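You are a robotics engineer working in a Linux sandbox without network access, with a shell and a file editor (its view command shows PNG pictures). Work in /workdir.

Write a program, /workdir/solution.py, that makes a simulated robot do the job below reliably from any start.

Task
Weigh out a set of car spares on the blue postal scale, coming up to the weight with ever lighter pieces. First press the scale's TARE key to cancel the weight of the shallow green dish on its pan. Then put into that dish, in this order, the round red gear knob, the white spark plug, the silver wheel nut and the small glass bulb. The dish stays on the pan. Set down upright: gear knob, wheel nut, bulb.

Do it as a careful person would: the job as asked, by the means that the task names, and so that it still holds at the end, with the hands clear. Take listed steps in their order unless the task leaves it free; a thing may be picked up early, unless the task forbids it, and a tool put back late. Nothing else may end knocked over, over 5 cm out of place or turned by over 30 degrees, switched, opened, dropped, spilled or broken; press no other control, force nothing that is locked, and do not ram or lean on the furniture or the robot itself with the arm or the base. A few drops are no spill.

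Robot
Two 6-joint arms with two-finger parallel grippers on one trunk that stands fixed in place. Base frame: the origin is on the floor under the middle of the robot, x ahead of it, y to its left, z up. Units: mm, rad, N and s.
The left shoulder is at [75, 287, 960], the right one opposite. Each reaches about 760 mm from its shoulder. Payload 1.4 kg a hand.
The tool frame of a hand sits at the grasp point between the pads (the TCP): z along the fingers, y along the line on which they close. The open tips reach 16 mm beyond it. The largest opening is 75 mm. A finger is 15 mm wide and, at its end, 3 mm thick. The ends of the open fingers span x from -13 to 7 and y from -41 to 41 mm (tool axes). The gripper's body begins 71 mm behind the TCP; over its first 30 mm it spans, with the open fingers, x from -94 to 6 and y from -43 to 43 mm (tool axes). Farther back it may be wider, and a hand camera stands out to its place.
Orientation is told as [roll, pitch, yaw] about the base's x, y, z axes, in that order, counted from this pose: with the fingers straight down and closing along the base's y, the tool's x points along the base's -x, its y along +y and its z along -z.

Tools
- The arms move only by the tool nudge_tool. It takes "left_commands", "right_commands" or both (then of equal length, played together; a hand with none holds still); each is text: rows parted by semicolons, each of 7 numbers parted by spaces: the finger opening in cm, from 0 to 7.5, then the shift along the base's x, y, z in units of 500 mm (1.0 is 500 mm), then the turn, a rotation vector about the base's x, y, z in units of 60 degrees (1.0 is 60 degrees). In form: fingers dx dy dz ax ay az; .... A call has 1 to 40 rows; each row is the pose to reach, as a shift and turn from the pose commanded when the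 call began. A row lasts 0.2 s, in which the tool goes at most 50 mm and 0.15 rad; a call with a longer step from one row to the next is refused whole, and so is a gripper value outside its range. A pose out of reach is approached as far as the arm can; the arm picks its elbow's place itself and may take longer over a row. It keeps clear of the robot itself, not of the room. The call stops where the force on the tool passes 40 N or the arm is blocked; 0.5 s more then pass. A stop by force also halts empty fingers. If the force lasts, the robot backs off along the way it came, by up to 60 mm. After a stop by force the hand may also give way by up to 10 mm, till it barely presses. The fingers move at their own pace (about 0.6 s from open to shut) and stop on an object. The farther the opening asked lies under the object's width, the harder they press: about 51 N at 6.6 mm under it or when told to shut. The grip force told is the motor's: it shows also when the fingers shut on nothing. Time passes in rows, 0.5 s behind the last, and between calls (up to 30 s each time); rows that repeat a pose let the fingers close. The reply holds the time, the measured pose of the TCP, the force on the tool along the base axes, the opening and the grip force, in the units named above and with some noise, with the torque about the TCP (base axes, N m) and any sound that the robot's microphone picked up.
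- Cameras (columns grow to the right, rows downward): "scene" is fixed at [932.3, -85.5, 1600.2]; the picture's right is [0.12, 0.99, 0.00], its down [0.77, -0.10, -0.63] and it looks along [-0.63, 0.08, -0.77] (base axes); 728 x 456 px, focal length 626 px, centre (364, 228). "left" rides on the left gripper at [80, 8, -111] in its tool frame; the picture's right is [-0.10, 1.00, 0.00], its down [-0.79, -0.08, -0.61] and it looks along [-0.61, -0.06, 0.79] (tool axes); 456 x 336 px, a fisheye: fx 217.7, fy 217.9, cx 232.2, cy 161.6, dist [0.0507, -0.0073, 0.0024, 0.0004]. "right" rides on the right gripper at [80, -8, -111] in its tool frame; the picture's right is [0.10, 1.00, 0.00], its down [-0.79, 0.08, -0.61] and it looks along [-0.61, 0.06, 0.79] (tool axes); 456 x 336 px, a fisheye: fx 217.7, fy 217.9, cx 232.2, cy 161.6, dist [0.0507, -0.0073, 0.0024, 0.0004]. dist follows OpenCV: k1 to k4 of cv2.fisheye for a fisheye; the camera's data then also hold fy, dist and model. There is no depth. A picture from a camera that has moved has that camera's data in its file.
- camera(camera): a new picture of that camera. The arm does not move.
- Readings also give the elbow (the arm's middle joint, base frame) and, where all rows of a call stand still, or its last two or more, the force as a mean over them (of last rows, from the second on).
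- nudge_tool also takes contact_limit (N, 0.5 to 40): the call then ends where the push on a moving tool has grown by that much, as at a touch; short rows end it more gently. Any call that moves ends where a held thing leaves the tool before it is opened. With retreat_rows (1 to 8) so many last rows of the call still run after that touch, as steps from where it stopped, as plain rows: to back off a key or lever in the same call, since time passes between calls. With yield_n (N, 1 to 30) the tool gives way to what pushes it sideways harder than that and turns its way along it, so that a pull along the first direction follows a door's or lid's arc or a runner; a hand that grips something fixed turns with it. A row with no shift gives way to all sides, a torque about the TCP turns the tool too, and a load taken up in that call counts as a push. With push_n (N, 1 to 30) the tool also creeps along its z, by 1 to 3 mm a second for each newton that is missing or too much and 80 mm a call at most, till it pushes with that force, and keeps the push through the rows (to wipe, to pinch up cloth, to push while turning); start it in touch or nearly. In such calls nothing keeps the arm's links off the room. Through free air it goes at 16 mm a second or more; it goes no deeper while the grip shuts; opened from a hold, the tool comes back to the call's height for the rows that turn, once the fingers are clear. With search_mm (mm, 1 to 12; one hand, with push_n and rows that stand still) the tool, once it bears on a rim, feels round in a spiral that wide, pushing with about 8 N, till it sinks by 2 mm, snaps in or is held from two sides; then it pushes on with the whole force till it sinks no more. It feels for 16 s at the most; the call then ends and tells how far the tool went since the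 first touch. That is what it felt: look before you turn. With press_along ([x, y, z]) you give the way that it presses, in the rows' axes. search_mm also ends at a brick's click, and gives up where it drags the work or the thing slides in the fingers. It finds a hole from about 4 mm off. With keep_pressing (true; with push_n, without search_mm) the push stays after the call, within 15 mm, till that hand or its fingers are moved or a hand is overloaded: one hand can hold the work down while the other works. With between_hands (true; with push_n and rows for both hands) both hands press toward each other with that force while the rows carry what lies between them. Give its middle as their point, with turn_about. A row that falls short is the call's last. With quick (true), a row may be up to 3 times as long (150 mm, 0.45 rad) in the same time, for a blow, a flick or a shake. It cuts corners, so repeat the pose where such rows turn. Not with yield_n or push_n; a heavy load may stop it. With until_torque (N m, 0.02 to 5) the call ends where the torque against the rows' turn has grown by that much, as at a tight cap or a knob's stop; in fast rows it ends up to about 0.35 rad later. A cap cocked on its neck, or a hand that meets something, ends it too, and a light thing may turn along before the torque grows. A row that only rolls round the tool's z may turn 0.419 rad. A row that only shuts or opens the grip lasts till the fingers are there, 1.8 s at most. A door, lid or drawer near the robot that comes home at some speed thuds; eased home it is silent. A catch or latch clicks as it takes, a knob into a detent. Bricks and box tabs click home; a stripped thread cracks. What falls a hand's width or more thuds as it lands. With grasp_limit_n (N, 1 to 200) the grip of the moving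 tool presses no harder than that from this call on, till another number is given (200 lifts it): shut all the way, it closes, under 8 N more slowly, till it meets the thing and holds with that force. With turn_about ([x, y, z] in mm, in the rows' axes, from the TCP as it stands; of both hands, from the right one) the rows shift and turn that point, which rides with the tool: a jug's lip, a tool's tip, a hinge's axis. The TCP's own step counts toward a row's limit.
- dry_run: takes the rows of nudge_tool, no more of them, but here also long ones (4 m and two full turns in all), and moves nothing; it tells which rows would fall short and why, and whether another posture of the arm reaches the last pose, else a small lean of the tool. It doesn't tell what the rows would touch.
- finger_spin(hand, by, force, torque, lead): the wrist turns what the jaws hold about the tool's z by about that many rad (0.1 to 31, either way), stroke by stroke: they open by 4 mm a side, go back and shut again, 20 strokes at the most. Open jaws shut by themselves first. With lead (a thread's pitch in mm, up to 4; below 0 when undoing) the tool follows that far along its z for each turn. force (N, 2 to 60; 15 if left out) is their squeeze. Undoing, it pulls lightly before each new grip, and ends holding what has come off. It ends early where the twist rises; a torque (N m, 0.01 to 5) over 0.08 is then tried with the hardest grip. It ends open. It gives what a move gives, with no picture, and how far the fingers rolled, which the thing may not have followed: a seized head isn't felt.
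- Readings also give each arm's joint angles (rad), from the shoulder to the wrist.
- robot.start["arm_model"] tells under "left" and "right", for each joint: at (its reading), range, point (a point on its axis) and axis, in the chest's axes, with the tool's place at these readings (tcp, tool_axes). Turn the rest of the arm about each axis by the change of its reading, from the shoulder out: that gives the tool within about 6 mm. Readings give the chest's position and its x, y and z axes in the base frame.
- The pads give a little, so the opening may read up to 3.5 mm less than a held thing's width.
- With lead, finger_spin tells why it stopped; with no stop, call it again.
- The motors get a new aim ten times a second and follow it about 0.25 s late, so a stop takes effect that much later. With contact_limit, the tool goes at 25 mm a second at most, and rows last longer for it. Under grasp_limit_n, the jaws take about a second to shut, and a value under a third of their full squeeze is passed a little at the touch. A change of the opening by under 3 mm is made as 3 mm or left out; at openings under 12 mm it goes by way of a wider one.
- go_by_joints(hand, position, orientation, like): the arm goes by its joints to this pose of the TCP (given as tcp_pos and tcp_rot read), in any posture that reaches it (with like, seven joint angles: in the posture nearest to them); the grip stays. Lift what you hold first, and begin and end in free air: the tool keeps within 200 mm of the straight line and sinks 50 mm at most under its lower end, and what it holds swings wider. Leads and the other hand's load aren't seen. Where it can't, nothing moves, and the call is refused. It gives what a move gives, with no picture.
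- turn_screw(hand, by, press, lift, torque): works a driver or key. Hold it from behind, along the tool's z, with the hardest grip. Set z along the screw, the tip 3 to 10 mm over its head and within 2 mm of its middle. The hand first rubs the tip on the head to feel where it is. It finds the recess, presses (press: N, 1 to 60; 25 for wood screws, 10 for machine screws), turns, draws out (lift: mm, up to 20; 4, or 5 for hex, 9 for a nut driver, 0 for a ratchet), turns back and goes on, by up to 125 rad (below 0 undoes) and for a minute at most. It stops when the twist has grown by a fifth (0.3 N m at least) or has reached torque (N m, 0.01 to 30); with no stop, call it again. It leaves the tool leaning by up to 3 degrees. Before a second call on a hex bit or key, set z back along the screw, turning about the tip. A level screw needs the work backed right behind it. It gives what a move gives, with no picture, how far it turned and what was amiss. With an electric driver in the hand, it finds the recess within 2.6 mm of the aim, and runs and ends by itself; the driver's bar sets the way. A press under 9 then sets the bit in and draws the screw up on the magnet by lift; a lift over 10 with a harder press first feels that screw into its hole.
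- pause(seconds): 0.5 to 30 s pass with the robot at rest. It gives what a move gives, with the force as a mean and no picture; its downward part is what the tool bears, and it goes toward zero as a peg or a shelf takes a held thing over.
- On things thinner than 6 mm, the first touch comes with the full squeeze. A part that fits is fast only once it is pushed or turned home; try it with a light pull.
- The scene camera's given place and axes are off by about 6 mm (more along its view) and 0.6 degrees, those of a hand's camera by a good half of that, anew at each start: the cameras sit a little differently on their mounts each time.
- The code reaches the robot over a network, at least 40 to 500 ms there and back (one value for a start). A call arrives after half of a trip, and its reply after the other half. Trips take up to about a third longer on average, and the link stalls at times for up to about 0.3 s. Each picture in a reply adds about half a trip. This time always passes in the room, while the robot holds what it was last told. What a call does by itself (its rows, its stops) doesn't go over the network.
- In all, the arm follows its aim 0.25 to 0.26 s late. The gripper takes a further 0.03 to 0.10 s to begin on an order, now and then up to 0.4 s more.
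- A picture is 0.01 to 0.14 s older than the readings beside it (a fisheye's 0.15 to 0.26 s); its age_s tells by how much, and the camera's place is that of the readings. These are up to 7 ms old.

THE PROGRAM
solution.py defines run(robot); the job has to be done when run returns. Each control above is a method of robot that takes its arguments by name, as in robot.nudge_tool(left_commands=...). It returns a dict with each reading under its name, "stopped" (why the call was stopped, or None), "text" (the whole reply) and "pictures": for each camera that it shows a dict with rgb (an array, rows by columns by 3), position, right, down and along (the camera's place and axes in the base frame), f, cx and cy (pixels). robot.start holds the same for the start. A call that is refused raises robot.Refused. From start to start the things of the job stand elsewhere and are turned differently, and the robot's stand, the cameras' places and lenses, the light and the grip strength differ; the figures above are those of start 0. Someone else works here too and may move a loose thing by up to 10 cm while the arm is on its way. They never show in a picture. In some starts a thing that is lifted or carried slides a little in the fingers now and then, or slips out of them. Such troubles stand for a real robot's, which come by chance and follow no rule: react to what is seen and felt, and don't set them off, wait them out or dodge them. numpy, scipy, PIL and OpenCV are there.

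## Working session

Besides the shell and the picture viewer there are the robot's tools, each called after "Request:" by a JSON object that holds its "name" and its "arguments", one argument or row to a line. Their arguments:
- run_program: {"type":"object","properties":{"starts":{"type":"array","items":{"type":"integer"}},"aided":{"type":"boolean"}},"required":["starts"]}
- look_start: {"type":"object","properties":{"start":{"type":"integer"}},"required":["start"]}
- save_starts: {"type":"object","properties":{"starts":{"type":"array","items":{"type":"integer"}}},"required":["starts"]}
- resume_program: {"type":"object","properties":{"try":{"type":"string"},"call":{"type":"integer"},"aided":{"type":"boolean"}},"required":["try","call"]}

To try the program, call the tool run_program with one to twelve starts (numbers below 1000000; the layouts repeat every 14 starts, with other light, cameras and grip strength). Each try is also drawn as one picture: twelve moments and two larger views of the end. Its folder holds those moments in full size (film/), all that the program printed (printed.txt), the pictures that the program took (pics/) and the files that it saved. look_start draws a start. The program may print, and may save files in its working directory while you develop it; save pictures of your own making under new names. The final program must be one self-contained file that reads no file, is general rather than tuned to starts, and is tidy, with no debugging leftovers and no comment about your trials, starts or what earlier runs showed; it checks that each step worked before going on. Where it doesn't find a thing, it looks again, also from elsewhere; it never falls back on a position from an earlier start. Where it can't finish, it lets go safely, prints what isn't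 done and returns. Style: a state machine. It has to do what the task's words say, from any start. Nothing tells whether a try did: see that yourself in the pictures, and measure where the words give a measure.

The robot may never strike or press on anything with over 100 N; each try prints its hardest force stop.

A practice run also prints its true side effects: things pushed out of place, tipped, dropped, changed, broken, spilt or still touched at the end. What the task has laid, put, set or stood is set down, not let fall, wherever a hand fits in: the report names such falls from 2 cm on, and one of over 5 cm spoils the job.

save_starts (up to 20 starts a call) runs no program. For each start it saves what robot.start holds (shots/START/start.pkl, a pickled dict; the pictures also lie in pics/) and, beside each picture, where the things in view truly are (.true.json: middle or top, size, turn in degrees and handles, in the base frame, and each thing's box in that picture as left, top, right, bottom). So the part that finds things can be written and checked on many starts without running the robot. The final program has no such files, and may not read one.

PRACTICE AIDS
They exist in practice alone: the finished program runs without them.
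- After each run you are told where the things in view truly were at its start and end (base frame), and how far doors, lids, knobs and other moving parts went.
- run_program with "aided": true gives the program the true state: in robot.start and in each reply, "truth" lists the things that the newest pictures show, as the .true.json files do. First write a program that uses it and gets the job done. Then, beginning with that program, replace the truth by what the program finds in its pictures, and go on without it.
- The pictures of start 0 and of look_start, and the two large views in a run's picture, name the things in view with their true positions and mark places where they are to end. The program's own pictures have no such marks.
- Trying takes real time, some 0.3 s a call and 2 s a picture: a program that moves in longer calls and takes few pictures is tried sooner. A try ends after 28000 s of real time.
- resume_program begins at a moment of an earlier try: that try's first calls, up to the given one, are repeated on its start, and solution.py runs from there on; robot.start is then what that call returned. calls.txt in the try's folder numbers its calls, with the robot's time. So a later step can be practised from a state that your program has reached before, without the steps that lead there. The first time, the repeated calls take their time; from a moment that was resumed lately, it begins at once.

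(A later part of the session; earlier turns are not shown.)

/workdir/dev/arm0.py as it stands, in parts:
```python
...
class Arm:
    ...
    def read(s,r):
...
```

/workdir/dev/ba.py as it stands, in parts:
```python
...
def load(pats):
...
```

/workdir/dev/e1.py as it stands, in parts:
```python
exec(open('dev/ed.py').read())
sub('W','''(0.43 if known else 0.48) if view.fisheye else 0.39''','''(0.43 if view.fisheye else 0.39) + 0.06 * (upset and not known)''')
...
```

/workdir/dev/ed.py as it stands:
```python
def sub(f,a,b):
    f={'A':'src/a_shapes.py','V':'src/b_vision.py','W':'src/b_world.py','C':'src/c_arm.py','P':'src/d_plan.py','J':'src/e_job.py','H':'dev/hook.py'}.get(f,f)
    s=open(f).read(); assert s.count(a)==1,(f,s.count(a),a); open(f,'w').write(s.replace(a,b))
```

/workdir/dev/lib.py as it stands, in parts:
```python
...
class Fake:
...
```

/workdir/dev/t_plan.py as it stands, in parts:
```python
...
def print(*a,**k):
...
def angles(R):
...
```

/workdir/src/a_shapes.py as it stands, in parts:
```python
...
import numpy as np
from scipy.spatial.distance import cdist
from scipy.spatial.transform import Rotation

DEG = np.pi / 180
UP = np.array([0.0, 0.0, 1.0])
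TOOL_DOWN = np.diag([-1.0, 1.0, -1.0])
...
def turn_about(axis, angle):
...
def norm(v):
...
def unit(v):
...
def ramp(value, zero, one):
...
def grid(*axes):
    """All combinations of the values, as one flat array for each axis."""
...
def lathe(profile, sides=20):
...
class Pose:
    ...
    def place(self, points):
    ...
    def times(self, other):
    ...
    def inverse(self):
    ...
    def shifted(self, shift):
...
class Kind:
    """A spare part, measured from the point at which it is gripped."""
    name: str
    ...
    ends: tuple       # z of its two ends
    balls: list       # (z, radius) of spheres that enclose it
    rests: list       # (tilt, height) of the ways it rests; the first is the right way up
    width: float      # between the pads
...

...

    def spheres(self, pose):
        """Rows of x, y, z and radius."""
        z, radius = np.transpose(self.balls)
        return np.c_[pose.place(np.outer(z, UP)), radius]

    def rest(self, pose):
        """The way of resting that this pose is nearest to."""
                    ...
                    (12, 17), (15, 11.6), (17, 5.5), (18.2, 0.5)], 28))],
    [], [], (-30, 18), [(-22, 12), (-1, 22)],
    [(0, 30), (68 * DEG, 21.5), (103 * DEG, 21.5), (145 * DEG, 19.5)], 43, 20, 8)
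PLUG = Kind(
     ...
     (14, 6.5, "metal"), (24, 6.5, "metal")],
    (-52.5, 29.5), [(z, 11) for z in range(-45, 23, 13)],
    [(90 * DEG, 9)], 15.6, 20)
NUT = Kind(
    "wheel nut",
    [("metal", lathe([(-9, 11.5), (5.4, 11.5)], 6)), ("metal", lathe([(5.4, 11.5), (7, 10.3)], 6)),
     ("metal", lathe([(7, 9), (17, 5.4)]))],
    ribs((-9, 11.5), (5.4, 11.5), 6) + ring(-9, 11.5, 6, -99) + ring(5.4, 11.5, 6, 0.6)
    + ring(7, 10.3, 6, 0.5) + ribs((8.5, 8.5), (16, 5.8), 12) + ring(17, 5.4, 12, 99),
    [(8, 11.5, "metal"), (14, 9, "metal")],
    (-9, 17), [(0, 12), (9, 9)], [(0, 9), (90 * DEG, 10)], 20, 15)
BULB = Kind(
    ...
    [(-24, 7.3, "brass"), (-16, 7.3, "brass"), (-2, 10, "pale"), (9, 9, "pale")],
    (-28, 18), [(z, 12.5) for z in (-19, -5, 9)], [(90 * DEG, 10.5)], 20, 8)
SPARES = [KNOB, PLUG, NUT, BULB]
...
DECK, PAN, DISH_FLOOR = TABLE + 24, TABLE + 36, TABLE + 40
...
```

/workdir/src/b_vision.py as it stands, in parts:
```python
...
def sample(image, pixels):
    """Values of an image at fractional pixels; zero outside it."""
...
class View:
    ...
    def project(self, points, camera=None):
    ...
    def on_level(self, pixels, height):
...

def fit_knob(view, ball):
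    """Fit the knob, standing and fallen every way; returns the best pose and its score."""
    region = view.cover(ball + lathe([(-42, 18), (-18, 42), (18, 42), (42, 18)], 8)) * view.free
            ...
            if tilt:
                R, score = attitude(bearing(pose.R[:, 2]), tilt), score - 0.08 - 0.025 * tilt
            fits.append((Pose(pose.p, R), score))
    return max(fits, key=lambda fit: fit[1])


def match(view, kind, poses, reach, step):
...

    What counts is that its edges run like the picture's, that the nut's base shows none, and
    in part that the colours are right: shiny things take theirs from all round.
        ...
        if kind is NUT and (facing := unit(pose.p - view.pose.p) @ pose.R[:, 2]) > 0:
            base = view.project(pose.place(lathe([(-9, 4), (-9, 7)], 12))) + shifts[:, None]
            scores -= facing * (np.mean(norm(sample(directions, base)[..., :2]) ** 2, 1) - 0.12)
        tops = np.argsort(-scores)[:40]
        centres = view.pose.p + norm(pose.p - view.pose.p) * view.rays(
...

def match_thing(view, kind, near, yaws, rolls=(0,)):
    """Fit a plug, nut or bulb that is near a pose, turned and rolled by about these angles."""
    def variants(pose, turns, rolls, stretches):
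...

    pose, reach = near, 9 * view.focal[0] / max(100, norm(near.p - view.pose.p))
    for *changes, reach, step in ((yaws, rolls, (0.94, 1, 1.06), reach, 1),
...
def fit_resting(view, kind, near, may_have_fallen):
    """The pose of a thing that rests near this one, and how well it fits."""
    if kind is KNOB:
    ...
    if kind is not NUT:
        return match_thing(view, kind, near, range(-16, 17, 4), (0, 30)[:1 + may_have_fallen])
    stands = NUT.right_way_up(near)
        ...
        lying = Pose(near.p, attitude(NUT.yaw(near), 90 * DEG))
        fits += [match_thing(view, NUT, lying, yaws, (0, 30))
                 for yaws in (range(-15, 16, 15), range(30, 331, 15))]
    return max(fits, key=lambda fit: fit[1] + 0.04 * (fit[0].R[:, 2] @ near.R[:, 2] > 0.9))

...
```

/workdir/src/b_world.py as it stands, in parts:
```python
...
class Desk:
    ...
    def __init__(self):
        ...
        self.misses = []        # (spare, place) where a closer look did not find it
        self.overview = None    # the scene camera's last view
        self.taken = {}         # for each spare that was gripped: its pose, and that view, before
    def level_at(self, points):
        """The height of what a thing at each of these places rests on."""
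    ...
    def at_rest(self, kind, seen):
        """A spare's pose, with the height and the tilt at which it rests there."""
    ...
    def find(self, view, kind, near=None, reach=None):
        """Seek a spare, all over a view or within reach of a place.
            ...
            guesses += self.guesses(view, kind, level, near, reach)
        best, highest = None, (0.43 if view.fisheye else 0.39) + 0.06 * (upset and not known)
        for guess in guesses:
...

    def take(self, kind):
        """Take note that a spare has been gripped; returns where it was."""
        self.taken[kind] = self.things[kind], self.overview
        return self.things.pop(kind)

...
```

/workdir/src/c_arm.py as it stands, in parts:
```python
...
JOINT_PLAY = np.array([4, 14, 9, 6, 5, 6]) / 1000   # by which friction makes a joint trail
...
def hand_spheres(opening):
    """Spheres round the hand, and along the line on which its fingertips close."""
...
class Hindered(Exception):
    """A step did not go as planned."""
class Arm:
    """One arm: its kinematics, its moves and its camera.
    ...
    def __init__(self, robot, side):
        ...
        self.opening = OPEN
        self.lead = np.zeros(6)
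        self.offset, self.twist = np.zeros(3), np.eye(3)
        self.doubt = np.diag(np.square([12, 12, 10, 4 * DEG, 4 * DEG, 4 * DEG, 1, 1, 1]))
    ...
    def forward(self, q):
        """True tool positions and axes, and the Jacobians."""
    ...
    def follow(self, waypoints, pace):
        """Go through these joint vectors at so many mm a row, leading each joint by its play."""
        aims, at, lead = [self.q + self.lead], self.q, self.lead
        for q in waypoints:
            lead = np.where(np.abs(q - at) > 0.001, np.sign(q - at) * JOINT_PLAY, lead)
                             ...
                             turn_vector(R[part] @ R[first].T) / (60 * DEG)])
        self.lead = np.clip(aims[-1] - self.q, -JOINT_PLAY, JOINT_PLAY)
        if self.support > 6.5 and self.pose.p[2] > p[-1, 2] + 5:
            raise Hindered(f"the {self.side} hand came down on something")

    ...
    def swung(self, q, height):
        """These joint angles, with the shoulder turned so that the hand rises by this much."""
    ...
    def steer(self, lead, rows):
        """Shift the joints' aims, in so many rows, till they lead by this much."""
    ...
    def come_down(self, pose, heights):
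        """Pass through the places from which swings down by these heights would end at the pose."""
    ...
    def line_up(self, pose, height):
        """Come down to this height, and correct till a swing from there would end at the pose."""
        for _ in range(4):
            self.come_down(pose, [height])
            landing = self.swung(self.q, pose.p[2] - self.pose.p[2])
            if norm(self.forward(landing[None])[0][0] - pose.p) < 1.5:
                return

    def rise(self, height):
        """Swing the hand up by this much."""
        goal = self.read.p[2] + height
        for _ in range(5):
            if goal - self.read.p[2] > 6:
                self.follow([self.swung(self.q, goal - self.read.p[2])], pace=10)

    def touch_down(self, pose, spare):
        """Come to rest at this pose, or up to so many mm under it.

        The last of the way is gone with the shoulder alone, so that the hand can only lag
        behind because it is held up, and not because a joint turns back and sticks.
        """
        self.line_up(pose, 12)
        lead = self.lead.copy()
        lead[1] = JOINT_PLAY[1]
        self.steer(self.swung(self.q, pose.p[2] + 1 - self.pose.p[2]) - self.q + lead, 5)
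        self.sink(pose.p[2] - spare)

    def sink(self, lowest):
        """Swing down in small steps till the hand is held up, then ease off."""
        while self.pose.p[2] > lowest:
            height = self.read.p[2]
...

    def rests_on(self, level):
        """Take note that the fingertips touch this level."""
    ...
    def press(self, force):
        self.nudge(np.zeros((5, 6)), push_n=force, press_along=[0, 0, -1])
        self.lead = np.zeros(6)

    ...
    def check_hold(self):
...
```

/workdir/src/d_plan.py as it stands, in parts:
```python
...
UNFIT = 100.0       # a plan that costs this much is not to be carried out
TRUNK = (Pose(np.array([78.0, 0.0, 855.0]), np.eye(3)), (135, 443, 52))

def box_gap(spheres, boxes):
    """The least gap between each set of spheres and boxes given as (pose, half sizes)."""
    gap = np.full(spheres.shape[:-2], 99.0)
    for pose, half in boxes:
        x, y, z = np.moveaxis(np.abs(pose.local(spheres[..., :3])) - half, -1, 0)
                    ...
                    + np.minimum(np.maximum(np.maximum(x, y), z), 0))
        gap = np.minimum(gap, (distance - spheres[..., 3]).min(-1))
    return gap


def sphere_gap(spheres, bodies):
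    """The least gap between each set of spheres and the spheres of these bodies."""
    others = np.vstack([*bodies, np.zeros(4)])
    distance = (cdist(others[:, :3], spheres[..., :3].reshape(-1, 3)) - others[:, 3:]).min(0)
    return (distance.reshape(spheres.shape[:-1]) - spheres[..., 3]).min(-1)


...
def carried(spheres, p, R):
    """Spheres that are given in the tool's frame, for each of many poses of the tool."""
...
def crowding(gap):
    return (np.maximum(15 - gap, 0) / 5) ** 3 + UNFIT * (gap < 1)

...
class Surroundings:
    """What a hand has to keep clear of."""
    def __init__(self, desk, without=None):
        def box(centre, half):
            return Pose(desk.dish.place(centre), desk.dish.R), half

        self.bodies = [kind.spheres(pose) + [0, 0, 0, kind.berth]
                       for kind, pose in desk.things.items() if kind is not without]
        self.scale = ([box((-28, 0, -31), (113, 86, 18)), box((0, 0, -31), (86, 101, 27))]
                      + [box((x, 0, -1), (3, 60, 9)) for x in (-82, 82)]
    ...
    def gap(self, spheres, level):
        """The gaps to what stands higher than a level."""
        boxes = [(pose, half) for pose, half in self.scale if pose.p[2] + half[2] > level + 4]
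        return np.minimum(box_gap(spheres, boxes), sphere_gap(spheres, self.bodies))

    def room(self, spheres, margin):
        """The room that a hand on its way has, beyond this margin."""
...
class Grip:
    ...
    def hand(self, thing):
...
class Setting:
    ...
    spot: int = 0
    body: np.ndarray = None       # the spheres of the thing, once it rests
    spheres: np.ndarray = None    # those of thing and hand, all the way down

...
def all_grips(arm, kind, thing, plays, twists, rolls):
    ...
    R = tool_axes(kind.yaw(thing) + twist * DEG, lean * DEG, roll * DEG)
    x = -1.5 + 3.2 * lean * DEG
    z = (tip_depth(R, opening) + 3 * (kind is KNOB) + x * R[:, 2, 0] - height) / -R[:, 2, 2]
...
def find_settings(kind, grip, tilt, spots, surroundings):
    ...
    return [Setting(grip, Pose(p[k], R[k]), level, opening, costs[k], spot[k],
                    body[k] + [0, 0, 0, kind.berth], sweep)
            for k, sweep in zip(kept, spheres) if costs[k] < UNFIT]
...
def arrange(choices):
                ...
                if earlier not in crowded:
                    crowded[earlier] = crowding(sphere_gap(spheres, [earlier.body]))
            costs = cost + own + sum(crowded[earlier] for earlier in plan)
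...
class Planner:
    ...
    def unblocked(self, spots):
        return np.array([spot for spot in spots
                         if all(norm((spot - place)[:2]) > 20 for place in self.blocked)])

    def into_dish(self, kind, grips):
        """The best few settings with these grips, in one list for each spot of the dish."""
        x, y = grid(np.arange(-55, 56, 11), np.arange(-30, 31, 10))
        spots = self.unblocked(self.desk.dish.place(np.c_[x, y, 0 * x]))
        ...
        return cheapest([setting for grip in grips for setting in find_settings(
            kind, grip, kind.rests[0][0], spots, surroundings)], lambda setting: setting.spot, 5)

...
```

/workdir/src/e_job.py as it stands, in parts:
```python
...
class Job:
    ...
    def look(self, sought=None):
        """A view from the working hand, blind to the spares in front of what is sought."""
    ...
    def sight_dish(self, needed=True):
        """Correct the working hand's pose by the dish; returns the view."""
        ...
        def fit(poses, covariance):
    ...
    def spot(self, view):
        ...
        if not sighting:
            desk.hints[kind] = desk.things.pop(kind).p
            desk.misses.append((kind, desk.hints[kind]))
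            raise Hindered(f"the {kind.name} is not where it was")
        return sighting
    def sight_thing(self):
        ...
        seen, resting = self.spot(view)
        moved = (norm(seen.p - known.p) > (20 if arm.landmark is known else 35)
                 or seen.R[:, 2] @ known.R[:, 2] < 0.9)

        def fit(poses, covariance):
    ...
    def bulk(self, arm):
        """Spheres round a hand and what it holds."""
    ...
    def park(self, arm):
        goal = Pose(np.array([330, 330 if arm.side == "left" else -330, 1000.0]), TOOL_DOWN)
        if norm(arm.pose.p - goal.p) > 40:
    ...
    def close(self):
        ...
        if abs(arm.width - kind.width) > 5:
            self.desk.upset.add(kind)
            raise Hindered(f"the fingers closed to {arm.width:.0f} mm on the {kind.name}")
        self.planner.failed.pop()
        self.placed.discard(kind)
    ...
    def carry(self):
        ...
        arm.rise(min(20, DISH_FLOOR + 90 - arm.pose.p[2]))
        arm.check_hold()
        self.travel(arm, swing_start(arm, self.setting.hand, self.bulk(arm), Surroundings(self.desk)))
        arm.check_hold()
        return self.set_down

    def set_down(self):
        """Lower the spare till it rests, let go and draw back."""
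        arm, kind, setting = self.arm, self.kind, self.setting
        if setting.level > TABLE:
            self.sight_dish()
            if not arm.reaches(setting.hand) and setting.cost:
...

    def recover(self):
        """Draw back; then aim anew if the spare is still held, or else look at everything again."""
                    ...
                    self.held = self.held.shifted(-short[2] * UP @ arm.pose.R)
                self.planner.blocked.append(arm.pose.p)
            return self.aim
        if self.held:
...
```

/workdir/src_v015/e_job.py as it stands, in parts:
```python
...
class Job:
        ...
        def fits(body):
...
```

View /workdir/pics/m.png

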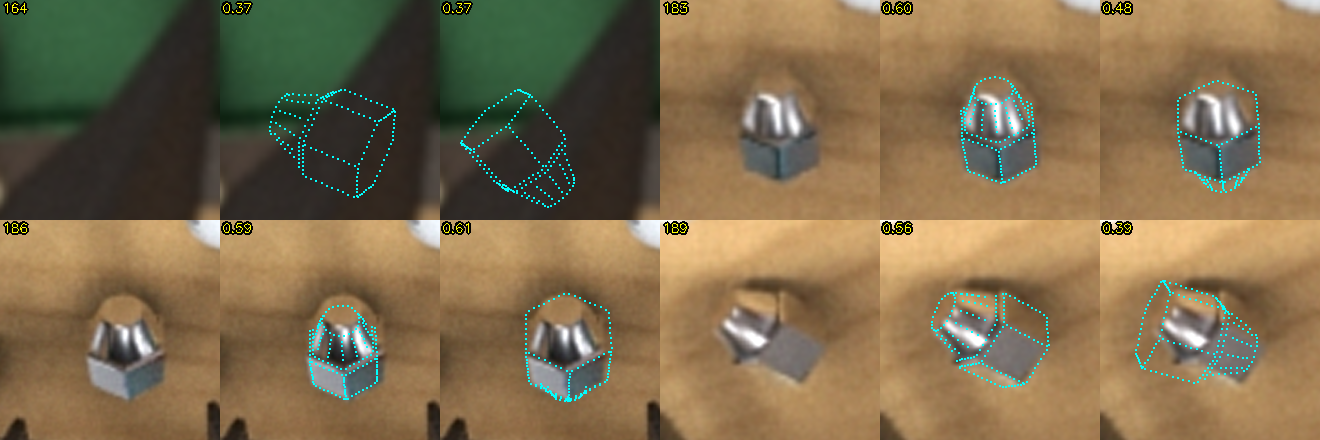

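```bash
cd /workdir && cp -r src src_v023 && cat dev/t_plan.py && cat > dev/t_park.py <<'E'
exec(open('dev/lib.py').read())
S=[pickle.load(open(f'shots/{n}/start.pkl','rb')) for n in sorted(map(int,os.listdir('shots')))]
arms=[Arm(Fake(S[0]),s) for s in('left','right')]
x,y=grid(np.arange(380,650,20),np.arange(-380,381,20)); P=np.c_[x,y,np.full(len(x),800.)]
for px,py,pz,ln in [(330,330,1000,0),(260,330,1000,0),(230,300,1000,0),(200,300,1000,0),(230,220,1000,0),(200,220,1000,0),(170,250,1000,0),(200,400,1000,0),(170,300,980,0)]:
    sp=[]
    for a,sg in zip(arms,(1,-1)):
        G=Pose(np.array([px,sg*py,pz*1.]),TOOL_DOWN); q,room=a.inverse(G.p[None],G.R[None]); h=hand_spheres(75); sp.append(np.c_[G.place(h[:,:3]),h[:,3]])
        R,sh=np.eye(3),np.zeros(3); pv=[]
        for pivot,axis,ang in zip(a.pivots,a.axes,q[0]-a.home):
            pv.append(R@pivot+sh); R=R@turn_about(axis,ang); sh=pv[-1]-R@pivot
        for u,w in zip(pv[1:4],pv[2:5]): sp.append(np.c_[np.linspace(u,w,10),np.full(10,42)])
    sp=np.vstack(sp); o=[]
    for s in S:
        c=np.array(s['pictures']['scene']['position']); r=unit(P-c); d=norm(np.cross(r[:,None],sp[None,:,:3]-c)); o.append((d<sp[:,3]).any(1).mean())
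    print(px,py,pz,'room %.2f'%room[0],q[0].round(2),'elbow',pv[2].round(),(100*np.sort(o)[-8:]).round())
E
python3 dev/t_park.py
```

```text
exec(open('dev/lib.py').read())
_p=print
def print(*a,**k):
    if len(a)==1: _p(*a,flush=True)
class Rb: pass
def angles(R):
    h=bearing(R[:,1])-np.pi/2; z=attitude(h).T@R[:,2]
    return f"h{wrap(h)/DEG:.0f} l{np.arctan2(z[0],-z[2])/DEG:.0f}"+(f" r{np.arcsin(R[2,1])/DEG:.0f}" if abs(R[2,1])>.02 else '')
def job(n):
    rb=Rb(); rb.start=pickle.load(open(f'shots/{n}/start.pkl','rb')); T=tr(n); J=Job(rb); D=J.desk
    D.dish=true_dish(T); d=D.dish; D.find=lambda *a:None; D.survey(View(rb.start['pictures']['scene'])); D.dish=d; D.things={k:true_pose(k,T) for k in SPARES}
    return J
def step(J):
    D=J.desk; k,*later=J.undone(); S=J.planner.choose(k,J.planner.grips(k),later)
    if not S: return None
    g=S.grip; th=D.things[k]; D.things[k]=D.at_rest(k,S.hand.times(g.held)); J.placed.add(k)
    gap=sphere_gap(S.spheres[None],Surroundings(D,k).bodies)[0]
    return f" {g.arm.side[0]} {angles(g.hand(th).R)}>{angles(S.hand.R)} o{g.opening:.0f} c{g.cost:.0f}/{S.cost:.0f} g{min(gap,99):.0f} {D.dish.local(D.things[k].p)[:2].round().astype(int)}|"
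if __name__=='__main__':
  for n in map(int,sys.argv[1:]):
    J=job(n)
    t0=time.time(); a,R=J.planner.key_press(); s=f'{n} bare {len(J.desk.bare)} key {a.side[0]} {np.arccos(-R[2,2])/DEG:.0f} |'
    for _ in range(8):
        if not J.undone(): break
        r=step(J); s+=r or 'NO WAY'
        if not r: break
    print(s+' %.0fs'%(time.time()-t0))
330 330 1000 room 0.13 [-0.1  0.2  1.6  1.4  1.6 -0.1] elbow [ 124. -306. 1220.] [ 0.  0.  0.  0.  3. 35. 55. 57.]
260 330 1000 room 0.14 [-0.1 -0.1  1.8  1.4  1.6 -0.1] elbow [  54. -299. 1223.] [ 0.  0.  0.  0.  0.  0. 15. 37.]
230 300 1000 room 0.12 [ 0.  -0.2  1.9  1.4  1.6  0. ] elbow [  23. -300. 1218.] [ 0.  0.  0.  0.  0.  0.  1. 17.]
200 300 1000 room 0.08 [ 0.  -0.3  2.   1.4  1.6  0. ] elbow [  -6. -300. 1209.] [0. 0. 0. 0. 0. 0. 0. 6.]
230 220 1000 room 0.13 [ 0.4 -0.2  1.9  1.4  1.6  0.4] elbow [  38. -308. 1220.] [0. 0. 0. 0. 0. 0. 0. 5.]
200 220 1000 room 0.10 [ 0.4 -0.3  2.   1.4  1.6  0.4] elbow [  14. -320. 1214.] [0. 0. 0. 0. 0. 0. 0. 0.]
170 250 1000 room 0.05 [ 0.3 -0.4  2.1  1.5  1.6  0.3] elbow [ -23. -327. 1201.] [0. 0. 0. 0. 0. 0. 0. 0.]
200 400 1000 room 0.11 [-0.5 -0.2  1.9  1.4  1.6 -0.5] elbow [  23. -280. 1217.] [0. 0. 0. 0. 0. 0. 0. 9.]
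170 300 980 room 0.11 [ 0.  -0.5  2.2  1.4  1.6  0. ] elbow [ -37. -300. 1196.] [0. 0. 0. 0. 0. 0. 0. 0.]
```

```bash
cd /workdir && python3 - <<'E'
exec(open('dev/ed.py').read())
# ---- hulls
sub('A','from scipy.spatial.distance import cdist\n','')
sub('A','''    balls: list       # (z, radius) of spheres that enclose it
''','''    balls: list       # (z, radius) of spheres that fill its shape
    hull: tuple       # half sizes of a box between its ends, and the margin by which it stands out
''')
sub('A','''        """Rows of x, y, z and radius."""
        z, radius = np.transpose(self.balls)
        return np.c_[pose.place(np.outer(z, UP)), radius]
''','''        """Rows of x, y, z and radius: its balls, and its hull's corners if these are sharp."""
        (z, radius), (half, margin) = np.transpose(self.balls), self.hull
        corners = self.box(pose)[0].place(np.transpose(grid(*np.outer(half, (-1, 1)))))
        return np.vstack([np.c_[pose.place(np.outer(z, UP)), radius]]
                         + [np.c_[corners, np.zeros(8)]] * (margin == 0))

    def box(self, pose):
        """The room that it takes up where it rests."""
        half, margin = self.hull
        return pose.shifted(np.mean(self.ends) * pose.R[:, 2]), half, margin + self.berth
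''')
sub('A','''[(-22, 12), (-1, 22)],
''','''[(-22, 12), (-1, 22)], ((0, 0, 5), 22),
''')
sub('A','''[(z, 11) for z in range(-45, 23, 13)],
''','''[(z, 11) for z in range(-45, 23, 13)], ((9, 7.8, 41), 0),
''')
sub('A','''[(0, 12), (9, 9)], [(0, 9)''','''[(0, 12), (9, 9)], ((3, 3, 6), 8.5), [(0, 9)''')
sub('A','''(-19, -5, 9)], [(90 * DEG, 10.5)], 20, 8)''','''(-19, -5, 9)], ((10.5, 9, 23), 0),
    [(90 * DEG, 10.5)], 20, 8)''')
sub('P','''(135, 443, 52))''','''(135, 443, 52), 0)''')
sub('P','''given as (pose, half sizes)."""
    gap = np.full(spheres.shape[:-2], 99.0)
    for pose, half in boxes:''','''given as (pose, half sizes, margin)."""
    gap = np.full(spheres.shape[:-2], 99.0)
    for pose, half, margin in boxes:''')
sub('P','''(distance - spheres[..., 3]).min(-1))
    return gap


def sphere_gap(spheres, bodies):
    """The least gap between each set of spheres and the spheres of these bodies."""
    others = np.vstack([*bodies, np.zeros(4)])
    distance = (cdist(others[:, :3], spheres[..., :3].reshape(-1, 3)) - others[:, 3:]).min(0)
    return (distance.reshape(spheres.shape[:-1]) - spheres[..., 3]).min(-1)
''','''(distance - spheres[..., 3]).min(-1) - margin)
    return gap
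''')
sub('P','''desk.dish.R), half

        self.bodies = [kind.spheres(pose) + [0, 0, 0, kind.berth]
                       for kind, pose in desk.things.items() if kind is not without]
''','''desk.dish.R), half, 0

        self.bodies = [kind.box(pose) for kind, pose in desk.things.items() if kind is not without]
''')
sub('P','''        boxes = [(pose, half) for pose, half in self.scale if pose.p[2] + half[2] > level + 4]
        return np.minimum(box_gap(spheres, boxes), sphere_gap(spheres, self.bodies))
''','''        return box_gap(spheres, self.bodies + [(pose, half, 0) for pose, half, _ in self.scale
                                               if pose.p[2] + half[2] > level + 4])
''')
sub('P','''    body: np.ndarray = None       # the spheres of the thing, once it rests
    spheres: np.ndarray = None    # those of thing and hand, all the way down''','''    body: tuple = None            # the thing's box, once it rests
    spheres: np.ndarray = None    # round thing and hand, all the way down''')
sub('P','''body[k] + [0, 0, 0, kind.berth], sweep)''','''kind.box(Pose(p[k], R[k]).times(held)), sweep)''')
sub('P','''crowding(sphere_gap(spheres, [earlier.body]))''','''crowding(box_gap(spheres, [earlier.body]))''')
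sub('P','''x = -1.5 + 3.2 * lean * DEG''','''x = -2.3 + 3.2 * lean * DEG''')
sub('P','''norm((spot - place)[:2]) > 20 for''','''norm((spot - place)[:2]) > 13 for''')
sub('dev/t_plan.py','sphere_gap','box_gap')
# ---- priors in one place
sub('V','''def fit_knob(view, ball):
    """Fit the knob, standing and fallen every way; returns the best pose and its score."""''','''def fit_knob(view, ball):
    """Fit the knob, standing and fallen every way; returns the poses with their scores."""''')
sub('V','''score - 0.08 - 0.025 * tilt
            fits.append((Pose(pose.p, R), score))
    return max(fits, key=lambda fit: fit[1])''','''score - 0.06 - 0.025 * tilt
            fits.append((Pose(pose.p, R), score))
    return fits''')
sub('V','''    """The pose of a thing that rests near this one, and how well it fits."""''','''    """The poses in which a thing may rest near this one, each with how well it fits."""''')
sub('V','''        return match_thing(view, kind, near, range(-16, 17, 4), (0, 30)[:1 + may_have_fallen])''','''        return [match_thing(view, kind, near, range(-16, 17, 4), (0, 30)[:1 + may_have_fallen])]''')
sub('V','''        fits += [match_thing(view, NUT, lying, yaws, (0, 30))
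                 for yaws in (range(-15, 16, 15), range(30, 331, 15))]
    return max(fits, key=lambda fit: fit[1] + 0.04 * (fit[0].R[:, 2] @ near.R[:, 2] > 0.9))''','''        fits += [match_thing(view, NUT, lying, yaws, (0, 30), 14)
                 for yaws in (range(-15, 16, 15), range(30, 331, 15))]
    return fits''')
sub('V','''def match_thing(view, kind, near, yaws, rolls=(0,)):
    """Fit a plug, nut or bulb that is near a pose, turned and rolled by about these angles."""''','''def match_thing(view, kind, near, yaws, rolls=(0,), within=9):
    """Fit a plug, nut or bulb within some mm of a pose, turned and rolled by about these angles."""''')
sub('V','''near, 9 * view.focal[0]''','''near, within * view.focal[0]''')
sub('V','''            base = view.project(pose.place(lathe([(-9, 4), (-9, 7)], 12))) + shifts[:, None]
            scores -= facing * (np.mean(norm(sample(directions, base)[..., :2]) ** 2, 1) - 0.12)''','''            base = view.project(pose.place(lathe([(-9, 4), (-9, 7)], 12))) + shifts[:, None]
            marks = norm(sample(directions, base)[..., :2]) ** 2 + 0.3 * sample(view.maps["pale"], base)
            scores -= facing * (marks.mean(1) - 0.14)''')
sub('V','''that the nut's base shows none, and''','''that the nut's base is plain, and''')
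s=open('src/b_world.py').read()
a=s.index('        best, highest = None'); b=s.index('    def take(self')
s=s[:a]+'''        best = None
        highest = 0.46 if upset and not known else 0.43 if view.fisheye and not upset else 0.39
        for guess in guesses:
            if known and min(known.R[2, 2], guess.R[2, 2]) > 0.8:
                guess = Pose(guess.p, known.R)
            for seen, score in fit_resting(view, kind, guess, upset):
                height = self.level_at(guess.p) + kind.rest(seen)[1]
                pose = self.at_rest(kind, Pose(view.on_level(view.project(seen.p), height), seen.R))
                score += self.credit(kind, Pose(guess.p, pose.R))
                if score > highest:
                    best, highest = (seen, pose), score
        print("fit", round(highest, 2) if best else None)
        return best

    def credit(self, kind, pose):
        """How much all that was seen before speaks for a spare being at this pose."""
        known, credit = self.things.get(kind), -0.05 * (self.level_at(pose.p) in (PAN, DECK))
        if not known:
            return credit - 0.03 * sum(other is kind and norm(place - pose.p) < 25
                                       for other, place in self.misses)
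        # Where views disagree on how it is turned, the one that is the surest wins in the end.
        turned = 0.04 * (1 + self.turns[kind]) * (pose.R[:, 2] @ known.R[:, 2] < 0.9)
        return credit + 0.08 - max(turned, 0.12 * ramp(norm(pose.p - known.p), 15, 45))

    def lose(self, kind):
        """Take note that a spare is not where it was thought to be."""
        self.hints[kind], self.turns[kind] = self.things.pop(kind).p, 0
        self.misses.append((kind, self.hints[kind]))

'''+s[b:]
open('src/b_world.py','w').write(s)
sub('W','''        self.overview = None ''','''        self.turns = Counter()  # how often each has been seen turned otherwise than before
        self.overview = None ''')
sub('W','''        self.taken[kind] = self.things[kind], self.overview
''','''        self.taken[kind], self.turns[kind] = (self.things[kind], self.overview), 0
''')
sub('J','''            desk.hints[kind] = desk.things.pop(kind).p
            desk.misses.append((kind, desk.hints[kind]))
''','''            desk.lose(kind)
''')
sub('J','''        moved = (norm(seen.p - known.p) > (20 if arm.landmark is known else 35)
                 or seen.R[:, 2] @ known.R[:, 2] < 0.9)
''','''        turned = seen.R[:, 2] @ known.R[:, 2] < 0.9
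        moved = turned or norm(seen.p - known.p) > (20 if arm.landmark is known else 35)
        self.desk.turns[kind] += turned
''')
sub('J','''            self.desk.upset.add(kind)
            raise Hindered(f"the fingers closed''','''            self.desk.upset.add(kind)
            self.desk.lose(kind)
            raise Hindered(f"the fingers closed''')
sub('J','''[330, 330 if arm.side == "left" else -330, 1000.0]''','''[235, 230 if arm.side == "left" else -230, 1000.0]''')
# ---- early contact
sub('C','''        self.lead = np.zeros(6)
        self.offset,''','''        self.lead = np.zeros(6)       # by how much the joints' aims are ahead of the joints
        self.surplus = np.zeros(6)    # and by how much more, after moves that hardly got on
        self.offset,''')
sub('C','''            self.lead = np.zeros(6)
            raise Hindered(reply''','''            self.lead, self.surplus = np.zeros((2, 6))
            raise Hindered(reply''')
sub('C','''        aims, at, lead = [self.q + self.lead], self.q, self.lead
''','''        aims, at, lead, start = [self.q + self.lead], self.q, self.lead, self.read.p
''')
sub('C','''-JOINT_PLAY, JOINT_PLAY)
        if self.support''','''-JOINT_PLAY, JOINT_PLAY)
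        self.surplus = aims[-1] - self.q - self.lead + self.surplus * (abs(self.read.p - start)[2] < 4)
        if self.support''')
sub('C','''        """Come down to this height, and correct till a swing from there would end at the pose."""
        for _ in range(4):
            self.come_down(pose, [height])
            landing = self.swung(self.q, pose.p[2] - self.pose.p[2])
            if norm(self.forward(landing[None])[0][0] - pose.p) < 1.5:
                return
''','''        """Come down to this height, and correct till a swing from there would end at the pose.

        Returns False if the hand is held up even there.
        """
        for _ in range(4):
            self.come_down(pose, [height])
            if self.pose.p[2] > pose.p[2] + height + 4 and not self.dip(12, 4):
                return False
            landing = self.swung(self.q, pose.p[2] - self.pose.p[2])
            if norm(self.forward(landing[None])[0][0] - pose.p) < 1.5:
                break
        return True

    def dip(self, depth, rows):
        """Swing down with the shoulder alone; tells whether the hand went along.

        Thus it can only lag behind because it is held up, and not because a joint turns back
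        and sticks.
        """
        height, lead = self.read.p[2], self.lead.copy()
        lead[1] = max(lead[1], JOINT_PLAY[1])
        self.steer(self.swung(self.q, -depth) - self.q + lead, rows)
        return height - self.read.p[2] > 2.5

    def ease_off(self):
        """Stop pressing on what the hand has come to rest on."""
        self.lead, self.surplus = self.lead + self.surplus, np.zeros(6)
        self.steer(np.zeros(6), 2)
''')
s=open('src/c_arm.py').read()
a=s.index('    def touch_down(self'); b=s.index('    def rests_on(self')
s=s[:a]+'''    def touch_down(self, pose, spare):
        """Come to rest at this pose, or over it, or up to so many mm under it."""
        if self.line_up(pose, 12) and self.dip(max(7, self.pose.p[2] - pose.p[2] - 1), 5):
            self.sink(pose.p[2] - spare)
        else:
            self.ease_off()

    def sink(self, lowest):
        """Swing down in small steps till the hand is held up."""
        while self.dip(7, 3):
            if self.pose.p[2] < lowest:
                raise Hindered("the hand met nothing to rest on")
        self.ease_off()

'''+s[b:]
open('src/c_arm.py','w').write(s)
sub('C','''press_along=[0, 0, -1])
        self.lead = np.zeros(6)''','''press_along=[0, 0, -1])
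        self.lead, self.surplus = np.zeros((2, 6))''')
E
python3 - <<'E'
import pickle,glob,numpy as np
# how far the hand went in the first swing down (6 rows) of each touch_down
o=[]
for run in sorted(glob.glob('/workdir/runs/02*')+glob.glob('/workdir/runs/016*')):
    z={}
    for nm,kw,r in pickle.load(open(run+'/log.pkl','rb')):
        if nm=='state': st=kw['name']
        if nm=='nudge_tool':
            key=next(k for k in kw if 'commands' in k); s=key[:-9]; rows=np.array([x.split() for x in kw[key].split(';')],float); zz=r[s+'_tcp_pos'][2]
            if st in('descend','set_down') and len(rows)==6 and -27<rows[-1,3]*500<0: o.append((round(z[s]-zz,1),round(-rows[-1,3]*500)))
            z[s]=zz
print(len(o),sorted(o)[:20])
E
```

```text
230 [(-0.2, 26), (0.5, 19), (0.6, 13), (0.7, 15), (0.8, 10), (1.1, 11), (1.1, 17), (1.1, 17), (1.2, 21), (1.3, 18), (1.4, 18), (1.4, 19), (1.9, 13), (1.9, 21), (2.4, 23), (2.6, 18), (3.1, 13), (3.1, 14), (3.1, 21), (3.3, 12)]
```

```bash
cd /workdir && cat > dev/t_sink.py <<'E'
import pickle,glob,numpy as np,sys
o=[]
for run in sorted(sum((glob.glob('runs/'+a) for a in sys.argv[1:]),[])):
    z={}; seq=[]; n=0
    for nm,kw,r in pickle.load(open(run+'/log.pkl','rb')):
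        if nm in('nudge_tool','camera','pause'): n+=1
        if nm=='state': st=kw['name']; kind=kw['kind']
        if nm=='nudge_tool':
            key=next(k for k in kw if 'commands' in k); s=key[:-9]; rows=np.array([x.split() for x in kw[key].split(';')],float); zz=r[s+'_tcp_pos'][2]
            seq.append((st,len(rows),round(rows[-1,3]*500),round(zz-z.get(s,zz),1),n,kind,r[s+'_force'][2])); z[s]=zz
    for i,a in enumerate(seq):
        if a[0] in('descend','set_down') and a[1]==6 and seq[i+1][1]==4 and seq[i+1][2]==-7 and a[3]>-4.5: print(run[5:],a[4],a[0],a[5][-4:],' '.join(f'{b[2]}:{b[3]}'+'*'*(b is a) for b in seq[i-2:i+5]),'F',a[6])
E
python3 dev/t_sink.py '02*' '016*'
```

```text
016_start1 97 descend  nut 16:7.6 6:1.7 -23:-2.4* -7:-7.5 -7:0.0 18:0.7 0:0.6 F 1.4
016_start12 50 descend plug -64:-61.3 -22:-22.8 -11:-1.1* -7:-0.2 19:0.6 17:1.9 12:13.0 F 3.4
016_start12 56 descend plug 17:1.9 12:13.0 -29:1.1* -7:-0.4 30:1.4 87:81.2 97:104.7 F 5.2
016_start14 63 set_down plug 10:5.0 -9:1.4 -8:-4.2* -7:-2.9 -7:-1.2 18:3.0 0:-0.1 F -1.1
016_start14 129 set_down bulb -31:-26.2 -2:-4.5 -13:-1.9* -7:-0.3 20:1.3 0:0.4 50:34.9 F 1.7
016_start4 53 descend plug 19:1.6 23:15.1 -26:0.2* -7:-0.5 27:2.0 72:62.8 9:9.7 F 4.2
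016_start4 104 descend  nut 15:0.6 15:4.0 -20:-3.5* -7:-1.0 17:1.1 0:-0.1 28:21.3 F -0.3
020_start25 73 set_down plug -60:-53.9 3:-2.8 -14:-3.1* -7:-1.7 18:0.0 0:0.1 49:41.1 F 1.9
020_start26 63 set_down plug -46:-47.2 9:0.6 -13:-3.1* -7:-2.3 11:0.2 0:2.1 51:46.9 F 0.7
020_start27 66 set_down plug -49:-37.5 -5:-5.1 -11:-4.2* -7:-0.8 18:1.2 0:-0.2 48:40.8 F 0.8
020_start28 77 descend  nut -71:-66.3 -1:-2.5 -10:-4.2* -7:-0.5 14:0.9 13:10.4 -18:-10.3 F 4.2
020_start29 68 set_down plug 4:-12.1 6:5.5 -18:-1.4* -7:-10.0 -7:-0.5 18:1.5 0:0.1 F 0.1
020_start30 36 set_down knob -23:-1.0 -6:-0.3 -17:-1.1* -7:-0.7 34:2.2 0:-17.1 61:42.3 F 7.4
020_start30 64 set_down plug 11:0.7 3:-1.8 -21:-3.1* -7:-1.1 17:1.1 0:6.2 53:45.0 F 2.4
020_start31 69 set_down plug -16:-15.4 15:-1.0 -17:-1.1* -7:-0.6 14:1.0 0:0.2 55:48.4 F 2.5
020_start31 129 set_down bulb -41:-42.1 14:0.7 -19:-0.5* -7:-0.7 15:0.3 0:0.0 52:42.0 F 1.6
020_start33 64 set_down plug 23:4.2 -5:-3.5 -24:-4.0* -7:-3.9 -7:-0.9 22:1.9 0:6.0 F 1.3
020_start34 125 set_down bulb -32:-30.5 5:-9.9 -15:-0.7* -7:-1.0 13:0.7 0:0.0 54:45.3 F 0.0
023_start109 82 set_down plug -2:-10.8 11:0.6 -21:-1.2* -7:-2.9 -7:-1.4 19:0.5 0:0.2 F 0.2
023_start111 72 set_down plug -1:-2.8 8:-6.0 -18:-2.6* -7:-0.1 15:0.6 0:0.0 55:46.2 F 3.0
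023_start134 198 set_down  nut -35:-35.0 12:-2.8 -18:-1.3* -7:-4.7 -7:-0.4 21:0.6 0:1.0 F 0.0
023_start136 126 set_down bulb 3:2.0 -6:-3.7 -12:-3.3* -7:-1.0 23:1.4 0:0.0 53:44.5 F 2.7
023_start139 62 descend plug 13:2.7 19:4.9 -19:-1.4* -7:-6.0 -7:0.2 21:1.4 0:4.8 F 1.2
023_start139 147 set_down bulb -48:-33.0 -42:-38.4 -10:-0.8* -7:-1.5 13:0.8 0:-0.1 48:27.1 F 3.1
023_start139 165 descend bulb 8:-3.2 0:-4.7 -21:-1.9* -7:-4.8 -7:-0.5 18:1.0 12:8.2 F 1.4
023_start139 184 set_down bulb -3:-0.4 -2:-0.1 -13:-0.6* -7:-0.3 29:1.2 0:0.5 53:37.2 F 4.0
```

```bash
cd /workdir && python3 - <<'E'
exec(open('dev/ed.py').read())
sub('C','''        self.surplus = aims[-1] - self.q - self.lead + self.surplus * (abs(self.read.p - start)[2] < 4)
''','''        self.surplus += aims[-1] - self.q - self.lead
        self.surplus *= abs(self.read.p[2] - start) < 4
''')
sub('C','''self.q, self.lead, self.read.p
''','''self.q, self.lead, self.read.p[2]
''')
sub('C','''and not self.dip(12, 4):''','''and not (self.dip(11) or self.dip(7)):''')
sub('C','''    def dip(self, depth, rows):''','''    def dip(self, depth, rows=3):''')
sub('C','''        if self.line_up(pose, 12) and self.dip(max(7, self.pose.p[2] - pose.p[2] - 1), 5):
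            self.sink(pose.p[2] - spare)
        else:
            self.ease_off()
''','''        if not self.line_up(pose, 12):
            return self.ease_off()
        self.dip(self.pose.p[2] - pose.p[2] - 1, rows=5)
        self.sink(pose.p[2] - spare)
''')
sub('J','''        arm.check_hold()
        self.desk.things[kind] = self.desk.at_rest(kind, arm.pose.times(self.held))
        self.held = None
''','''        arm.check_hold()
        resting = self.desk.at_rest(kind, arm.pose.times(self.held))
        if arm.pose.p[2] > setting.hand.p[2] + 6 and setting.cost and not self.planner.blocked:
            # With nothing near that could hold it up, the spare has merely slid in the fingers.
            below = np.r_[arm.pose.p[:2], setting.hand.p[2]]
            spheres = carried(self.bulk(arm), below[None], arm.pose.R[None])
            if Surroundings(self.desk).gap(spheres, setting.level) < 3:
                raise Hindered(f"the {kind.name} came down on something")
        self.desk.things[kind], self.held = resting, None
''')
sub('J','''    def recover(self):''','''    def review(self):
        """After a bump, raise the held spare and see where those near its place are now."""
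        arm, desk = self.arm, self.desk
        arm.rise(40)
        self.sight_dish(needed=False)
        for kind, pose in desk.things.items():
            if norm(pose.p - self.setting.hand.p) < 90:
                desk.upset.add(kind)
                if sighting := desk.find(self.look(kind), kind, pose.p, 50):
                    desk.things[kind] = sighting[1]
        return self.aim

    def recover(self):''')
sub('J','''                self.planner.blocked.append(arm.pose.p)
            return self.aim''','''                self.planner.blocked.append(self.setting.hand.place(self.held.p))
                return self.review
            return self.aim''')
E
export OMP_NUM_THREADS=1; (python3 dev/t_plan.py 0 1 2 3 4 5 6 >/tmp/o0 2>&1 & python3 dev/t_plan.py 7 8 9 10 11 12 13 >/tmp/o1 2>&1; wait; cat /tmp/o0 /tmp/o1)
```

```text
0 bare 19 key r 10 | r h1 l30>h15 l30 o75 c2/3 g99 [55  0]| r h-81 l15>h0 l15 o46 c1/5 g10 [-33  30]| l h-32 l15>h0 l15 o50 c0/2 g12 [-55 -10]| l h-15 l22>h-30 l23 o50 c1/1 g12 [-11 -20]| 19s
1 bare 19 key r 10 | r h11 l30>h30 l30 o75 c2/6 g99 [ 55 -10]| r h-68 l15>h75 l15 o46 c1/3 g39 [-44  10]| l h3 l22>h-75 l30 o50 c1/6 g9 [11 30]| l h21 l30>h-30 l30 o50 c3/4 g10 [-11 -20]| 19s
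2 bare 19 key r 10 | r h3 l45>h15 l45 o75 c10/13 g99 [55 10]| r h51 l23>h0 l23 o46 c1/7 g12 [-33 -30]| l h-21 l23>h-30 l30 o50 c1/4 g10 [ 0 20]| l h-65 l23>h-45 l23 o50 c1/3 g9 [-44  20]| 15s
3 bare 15 key r 10 | r h-1 l38>h30 l38 o75 c5/8 g99 [55 10]| r h-23 l30>h15 l30 o46 c3/8 g7 [-11  30]| l h-32 l23>h0 l30 o50 c1/4 g12 [-55 -20]| l h73 l30>h-30 l30 o50 c4/11 g6 [-11 -20]| 16s
4 bare 15 key r 10 | r h0 l30>h15 l30 o75 c2/2 g99 [ 44 -10]| r h89 l-8 r-7>h-75 l-7 o46 c12/27 g23 [-55  10]| r h31 l23>h15 l22 o41 c2/4 g9 [-11 -20]| l h-62 l37>h-15 l45 o50 c6/20 g8 [-11  30]| 11s
5 bare 17 key r 15 | r h15 l38>h45 l38 o75 c5/6 g99 [  0 -20]| r h-64 l30>h15 l30 o46 c4/19 g11 [-44  30]| l h12 l23>h0 l30 o50 c1/4 g10 [-55 -20]| l h-37 l37>h-45 l45 o50 c5/22 g4 [44 20]| 12s
6 bare 21 key r 10 | r h13 l22>h30 l22 o75 c1/4 g95 [-55  20]| r h80 l22>h0 l22 o46 c2/4 g10 [ 11 -30]| l h-18 l15>h0 l15 o50 c1/1 g11 [ 0 20]| l h75 l30>h-75 l30 o50 c5/7 g10 [44 10]| 20s
7 bare 20 key r 10 | r h19 l38>h30 l38 o75 c5/5 g99 [44 10]| r h11 l22>h-15 l22 o46 c1/7 g8 [-11 -30]| l h-68 l22>h-30 l30 o50 c1/20 g2 [ 0 30]| l h-96 l22>h-45 l22 o50 c2/6 g10 [-44  20]| 18s
8 bare 17 key r 10 | l h-47 l38>h-15 l38 o75 c5/6 g99 [55  0]| r h3 l15 r7>h75 l15 o37 c16/27 g47 [-55 -10]| l h-41 l22>h-30 l22 o50 c1/2 g11 [ 0 20]| l h-39 l30>h15 l30 o50 c3/6 g8 [-11 -20]| 17s
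9 bare 21 key r 10 | r h14 l15>h15 l15 o75 c0/1 g99 [-55 -10]| r h10 l22>h0 l23 o46 c1/7 g8 [ 11 -30]| l h0 l22>h0 l30 o50 c1/4 g12 [55 20]| l h79 l22>h-60 l23 o50 c3/4 g11 [ 0 20]| 20s
10 bare 17 key r 10 | r h5 l30>h15 l30 o75 c2/3 g99 [55  0]| r h-40 l23>h0 l22 o46 c1/4 g12 [-11  30]| l h-35 l23>h-15 l22 o50 c1/2 g16 [-55 -20]| l h30 l30>h-30 l30 o50 c3/5 g9 [-11 -20]| 19s
11 bare 30 key r 10 | r h10 l38>h60 l38 o75 c5/10 g85 [ 44 -30]| r h-41 l38>h15 l37 o46 c7/13 g9 [22 30]| l h2 l15>h0 l15 o50 c0/1 g12 [-55  20]| l h-13 l22>h0 l22 o50 c1/3 g9 [-22 -20]| 16s
12 bare 24 key l 10 | l h-32 l15>h-45 l15 o75 c0/2 g99 [-33  30]| l h-117 l0 r14>h-45 l0 o37 c21/25 g38 [ 55 -10]| l h-5 l-22>h-60 l-14 o50 c16/23 g10 [-44 -20]| l h-27 l-15 r-7>h-75 l-15 o50 c5/8 g9 [ 11 -20]| 12s
13 bare 29 key r 10 | r h-9 l23>h60 l22 o75 c1/6 g99 [-44 -30]| r h-73 l38>h45 l37 o46 c8/9 g16 [44  0]| l h-12 l22>h-90 l30 o50 c1/4 g16 [-44  30]| l h48 l38>h-45 l37 o50 c6/9 g8 [11 20]| 16s
```

```bash
cd /workdir && python3 - <<'E'
exec(open('dev/ed.py').read())
sub('P','(np.maximum(15 - gap, 0) / 5) ** 3','(np.maximum(15 - gap, 0) / 4.2) ** 3')
sub('P','grid(np.arange(-55, 56, 11), np.arange(-30, 31, 10))','grid(np.arange(-60, 61, 10), np.arange(-36, 37, 9))')
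sub('P','lambda setting: setting.spot, 5)','lambda setting: setting.spot, 8)')
E
cat > dev/plans.sh <<'E'
export OMP_NUM_THREADS=1; python3 dev/t_plan.py 0 1 2 3 4 5 6 >/tmp/o0 2>&1 & python3 dev/t_plan.py 7 8 9 10 11 12 13 >/tmp/o1 2>&1; wait; cat /tmp/o0 /tmp/o1 | sed 's/bare .* key . 1. |//'
E
chmod +x dev/plans.sh; dev/plans.sh
```

```text
0  r h1 l30>h15 l30 o75 c2/2 g99 [50  9]| r h-81 l15>h75 l15 o46 c1/5 g36 [-50  -9]| l h-32 l22>h-30 l22 o50 c1/9 g7 [ 0 27]| l h-15 l30>h-15 l30 o50 c2/5 g10 [-10 -18]| 25s
1  r h11 l30>h15 l30 o75 c2/3 g99 [50 -9]| r h-68 l15>h75 l15 o46 c1/5 g32 [-40   9]| l h3 l22>h-60 l30 o50 c1/8 g8 [10 27]| r h21 l37>h75 l38 o50 c5/19 g6 [-10 -27]| 26s
2  r h3 l45>h15 l45 o75 c10/11 g98 [50  9]| r h51 l23>h0 l23 o46 c1/7 g11 [-40 -27]| l h-21 l30>h0 l38 o50 c3/13 g7 [ 0 27]| l h-65 l23>h-30 l23 o50 c1/5 g12 [-50  18]| 21s
3  r h-1 l23>h75 l22 o75 c1/4 g99 [-40 -27]| r h-23 l37>h45 l37 o46 c7/24 g6 [40 -9]| l h-32 l23>h-75 l22 o50 c1/4 g10 [-40  27]| l h73 l30>h-30 l30 o50 c4/8 g8 [10 18]| 22s
4  r h0 l30>h15 l30 o75 c2/3 g99 [50 -9]| r h89 l-8 r-7>h-75 l-7 o46 c12/25 g25 [-50   9]| r h31 l23>h15 l22 o41 c3/9 g7 [-10 -18]| l h-62 l37>h-30 l45 o50 c6/23 g6 [ 0 27]| 19s
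5  r h15 l38>h60 l38 o75 c5/9 g99 [  0 -27]| r h-64 l30>h15 l30 o46 c4/12 g11 [-40  27]| l h12 l23>h0 l30 o50 c1/11 g7 [-60 -18]| l h-37 l37>h-45 l45 o50 c5/16 g9 [50 18]| 15s
6  r h13 l30>h30 l30 o75 c2/2 g99 [50 -9]| r h80 l15>h75 l15 o46 c1/3 g38 [-40   9]| l h-18 l15>h-30 l15 o50 c1/3 g9 [ 0 18]| l h75 l22>h30 l22 o50 c3/22 g5 [-10 -27]| 33s
7  r h19 l38>h15 l38 o75 c5/5 g99 [50 -9]| r h11 l22>h75 l22 o46 c1/8 g41 [-50   9]| l h-68 l22>h-15 l30 o50 c1/5 g10 [-20 -18]| l h-96 l30>h-30 l30 o50 c4/16 g6 [ 0 27]| 25s
8  l h-47 l38>h-15 l38 o75 c5/5 g95 [50  9]| r h3 l15 r7>h15 l23 o29 c19/31 g9 [-40  27]| l h-41 l15>h0 l15 o50 c0/9 g11 [-60 -18]| l h-39 l30>h-30 l30 o50 c3/4 g11 [-10 -18]| 25s
9  l h-61 l38>h-30 l38 o75 c5/8 g77 [50 18]| r h10 l22>h15 l23 o46 c1/12 g6 [-40  27]| r h60 l30>h30 l30 o50 c3/3 g14 [  0 -18]| l h79 l15>h-45 l15 o50 c2/5 g11 [-50 -18]| 29s
10  r h5 l30>h30 l30 o75 c2/5 g99 [50 18]| r h-40 l15>h75 l15 o46 c0/7 g38 [-50   9]| l h-35 l23>h0 l30 o50 c1/8 g13 [-10  27]| l h30 l30>h-15 l30 o50 c3/6 g14 [-10 -27]| 26s
11  r h10 l38>h30 l38 o75 c5/7 g99 [50 -9]| r h-41 l30>h90 l30 o46 c4/13 g36 [-50   9]| l h2 l23>h-60 l22 o50 c1/3 g10 [ 0 27]| l h-13 l30>h-45 l30 o50 c2/10 g7 [-10 -27]| 22s
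12  l h-32 l8>h30 l7 o75 c0/1 g99 [-50   9]| l h63 l0 r-14>h45 l0 o37 c22/23 g15 [ 10 -27]| l h-5 l-22>h45 l-14 o50 c21/26 g12 [ 0 27]| l h-27 l-15 r-7>h60 l-15 o50 c5/15 g8 [50 27]| 16s
13  r h-9 l15>h75 l15 o75 c0/1 g99 [-30 -27]| r h-73 l38>h60 l37 o46 c8/13 g12 [50  9]| l h-72 l22>h-75 l30 o50 c1/5 g10 [-40  27]| l h48 l38>h-45 l37 o50 c6/11 g8 [10 18]| 22s
```

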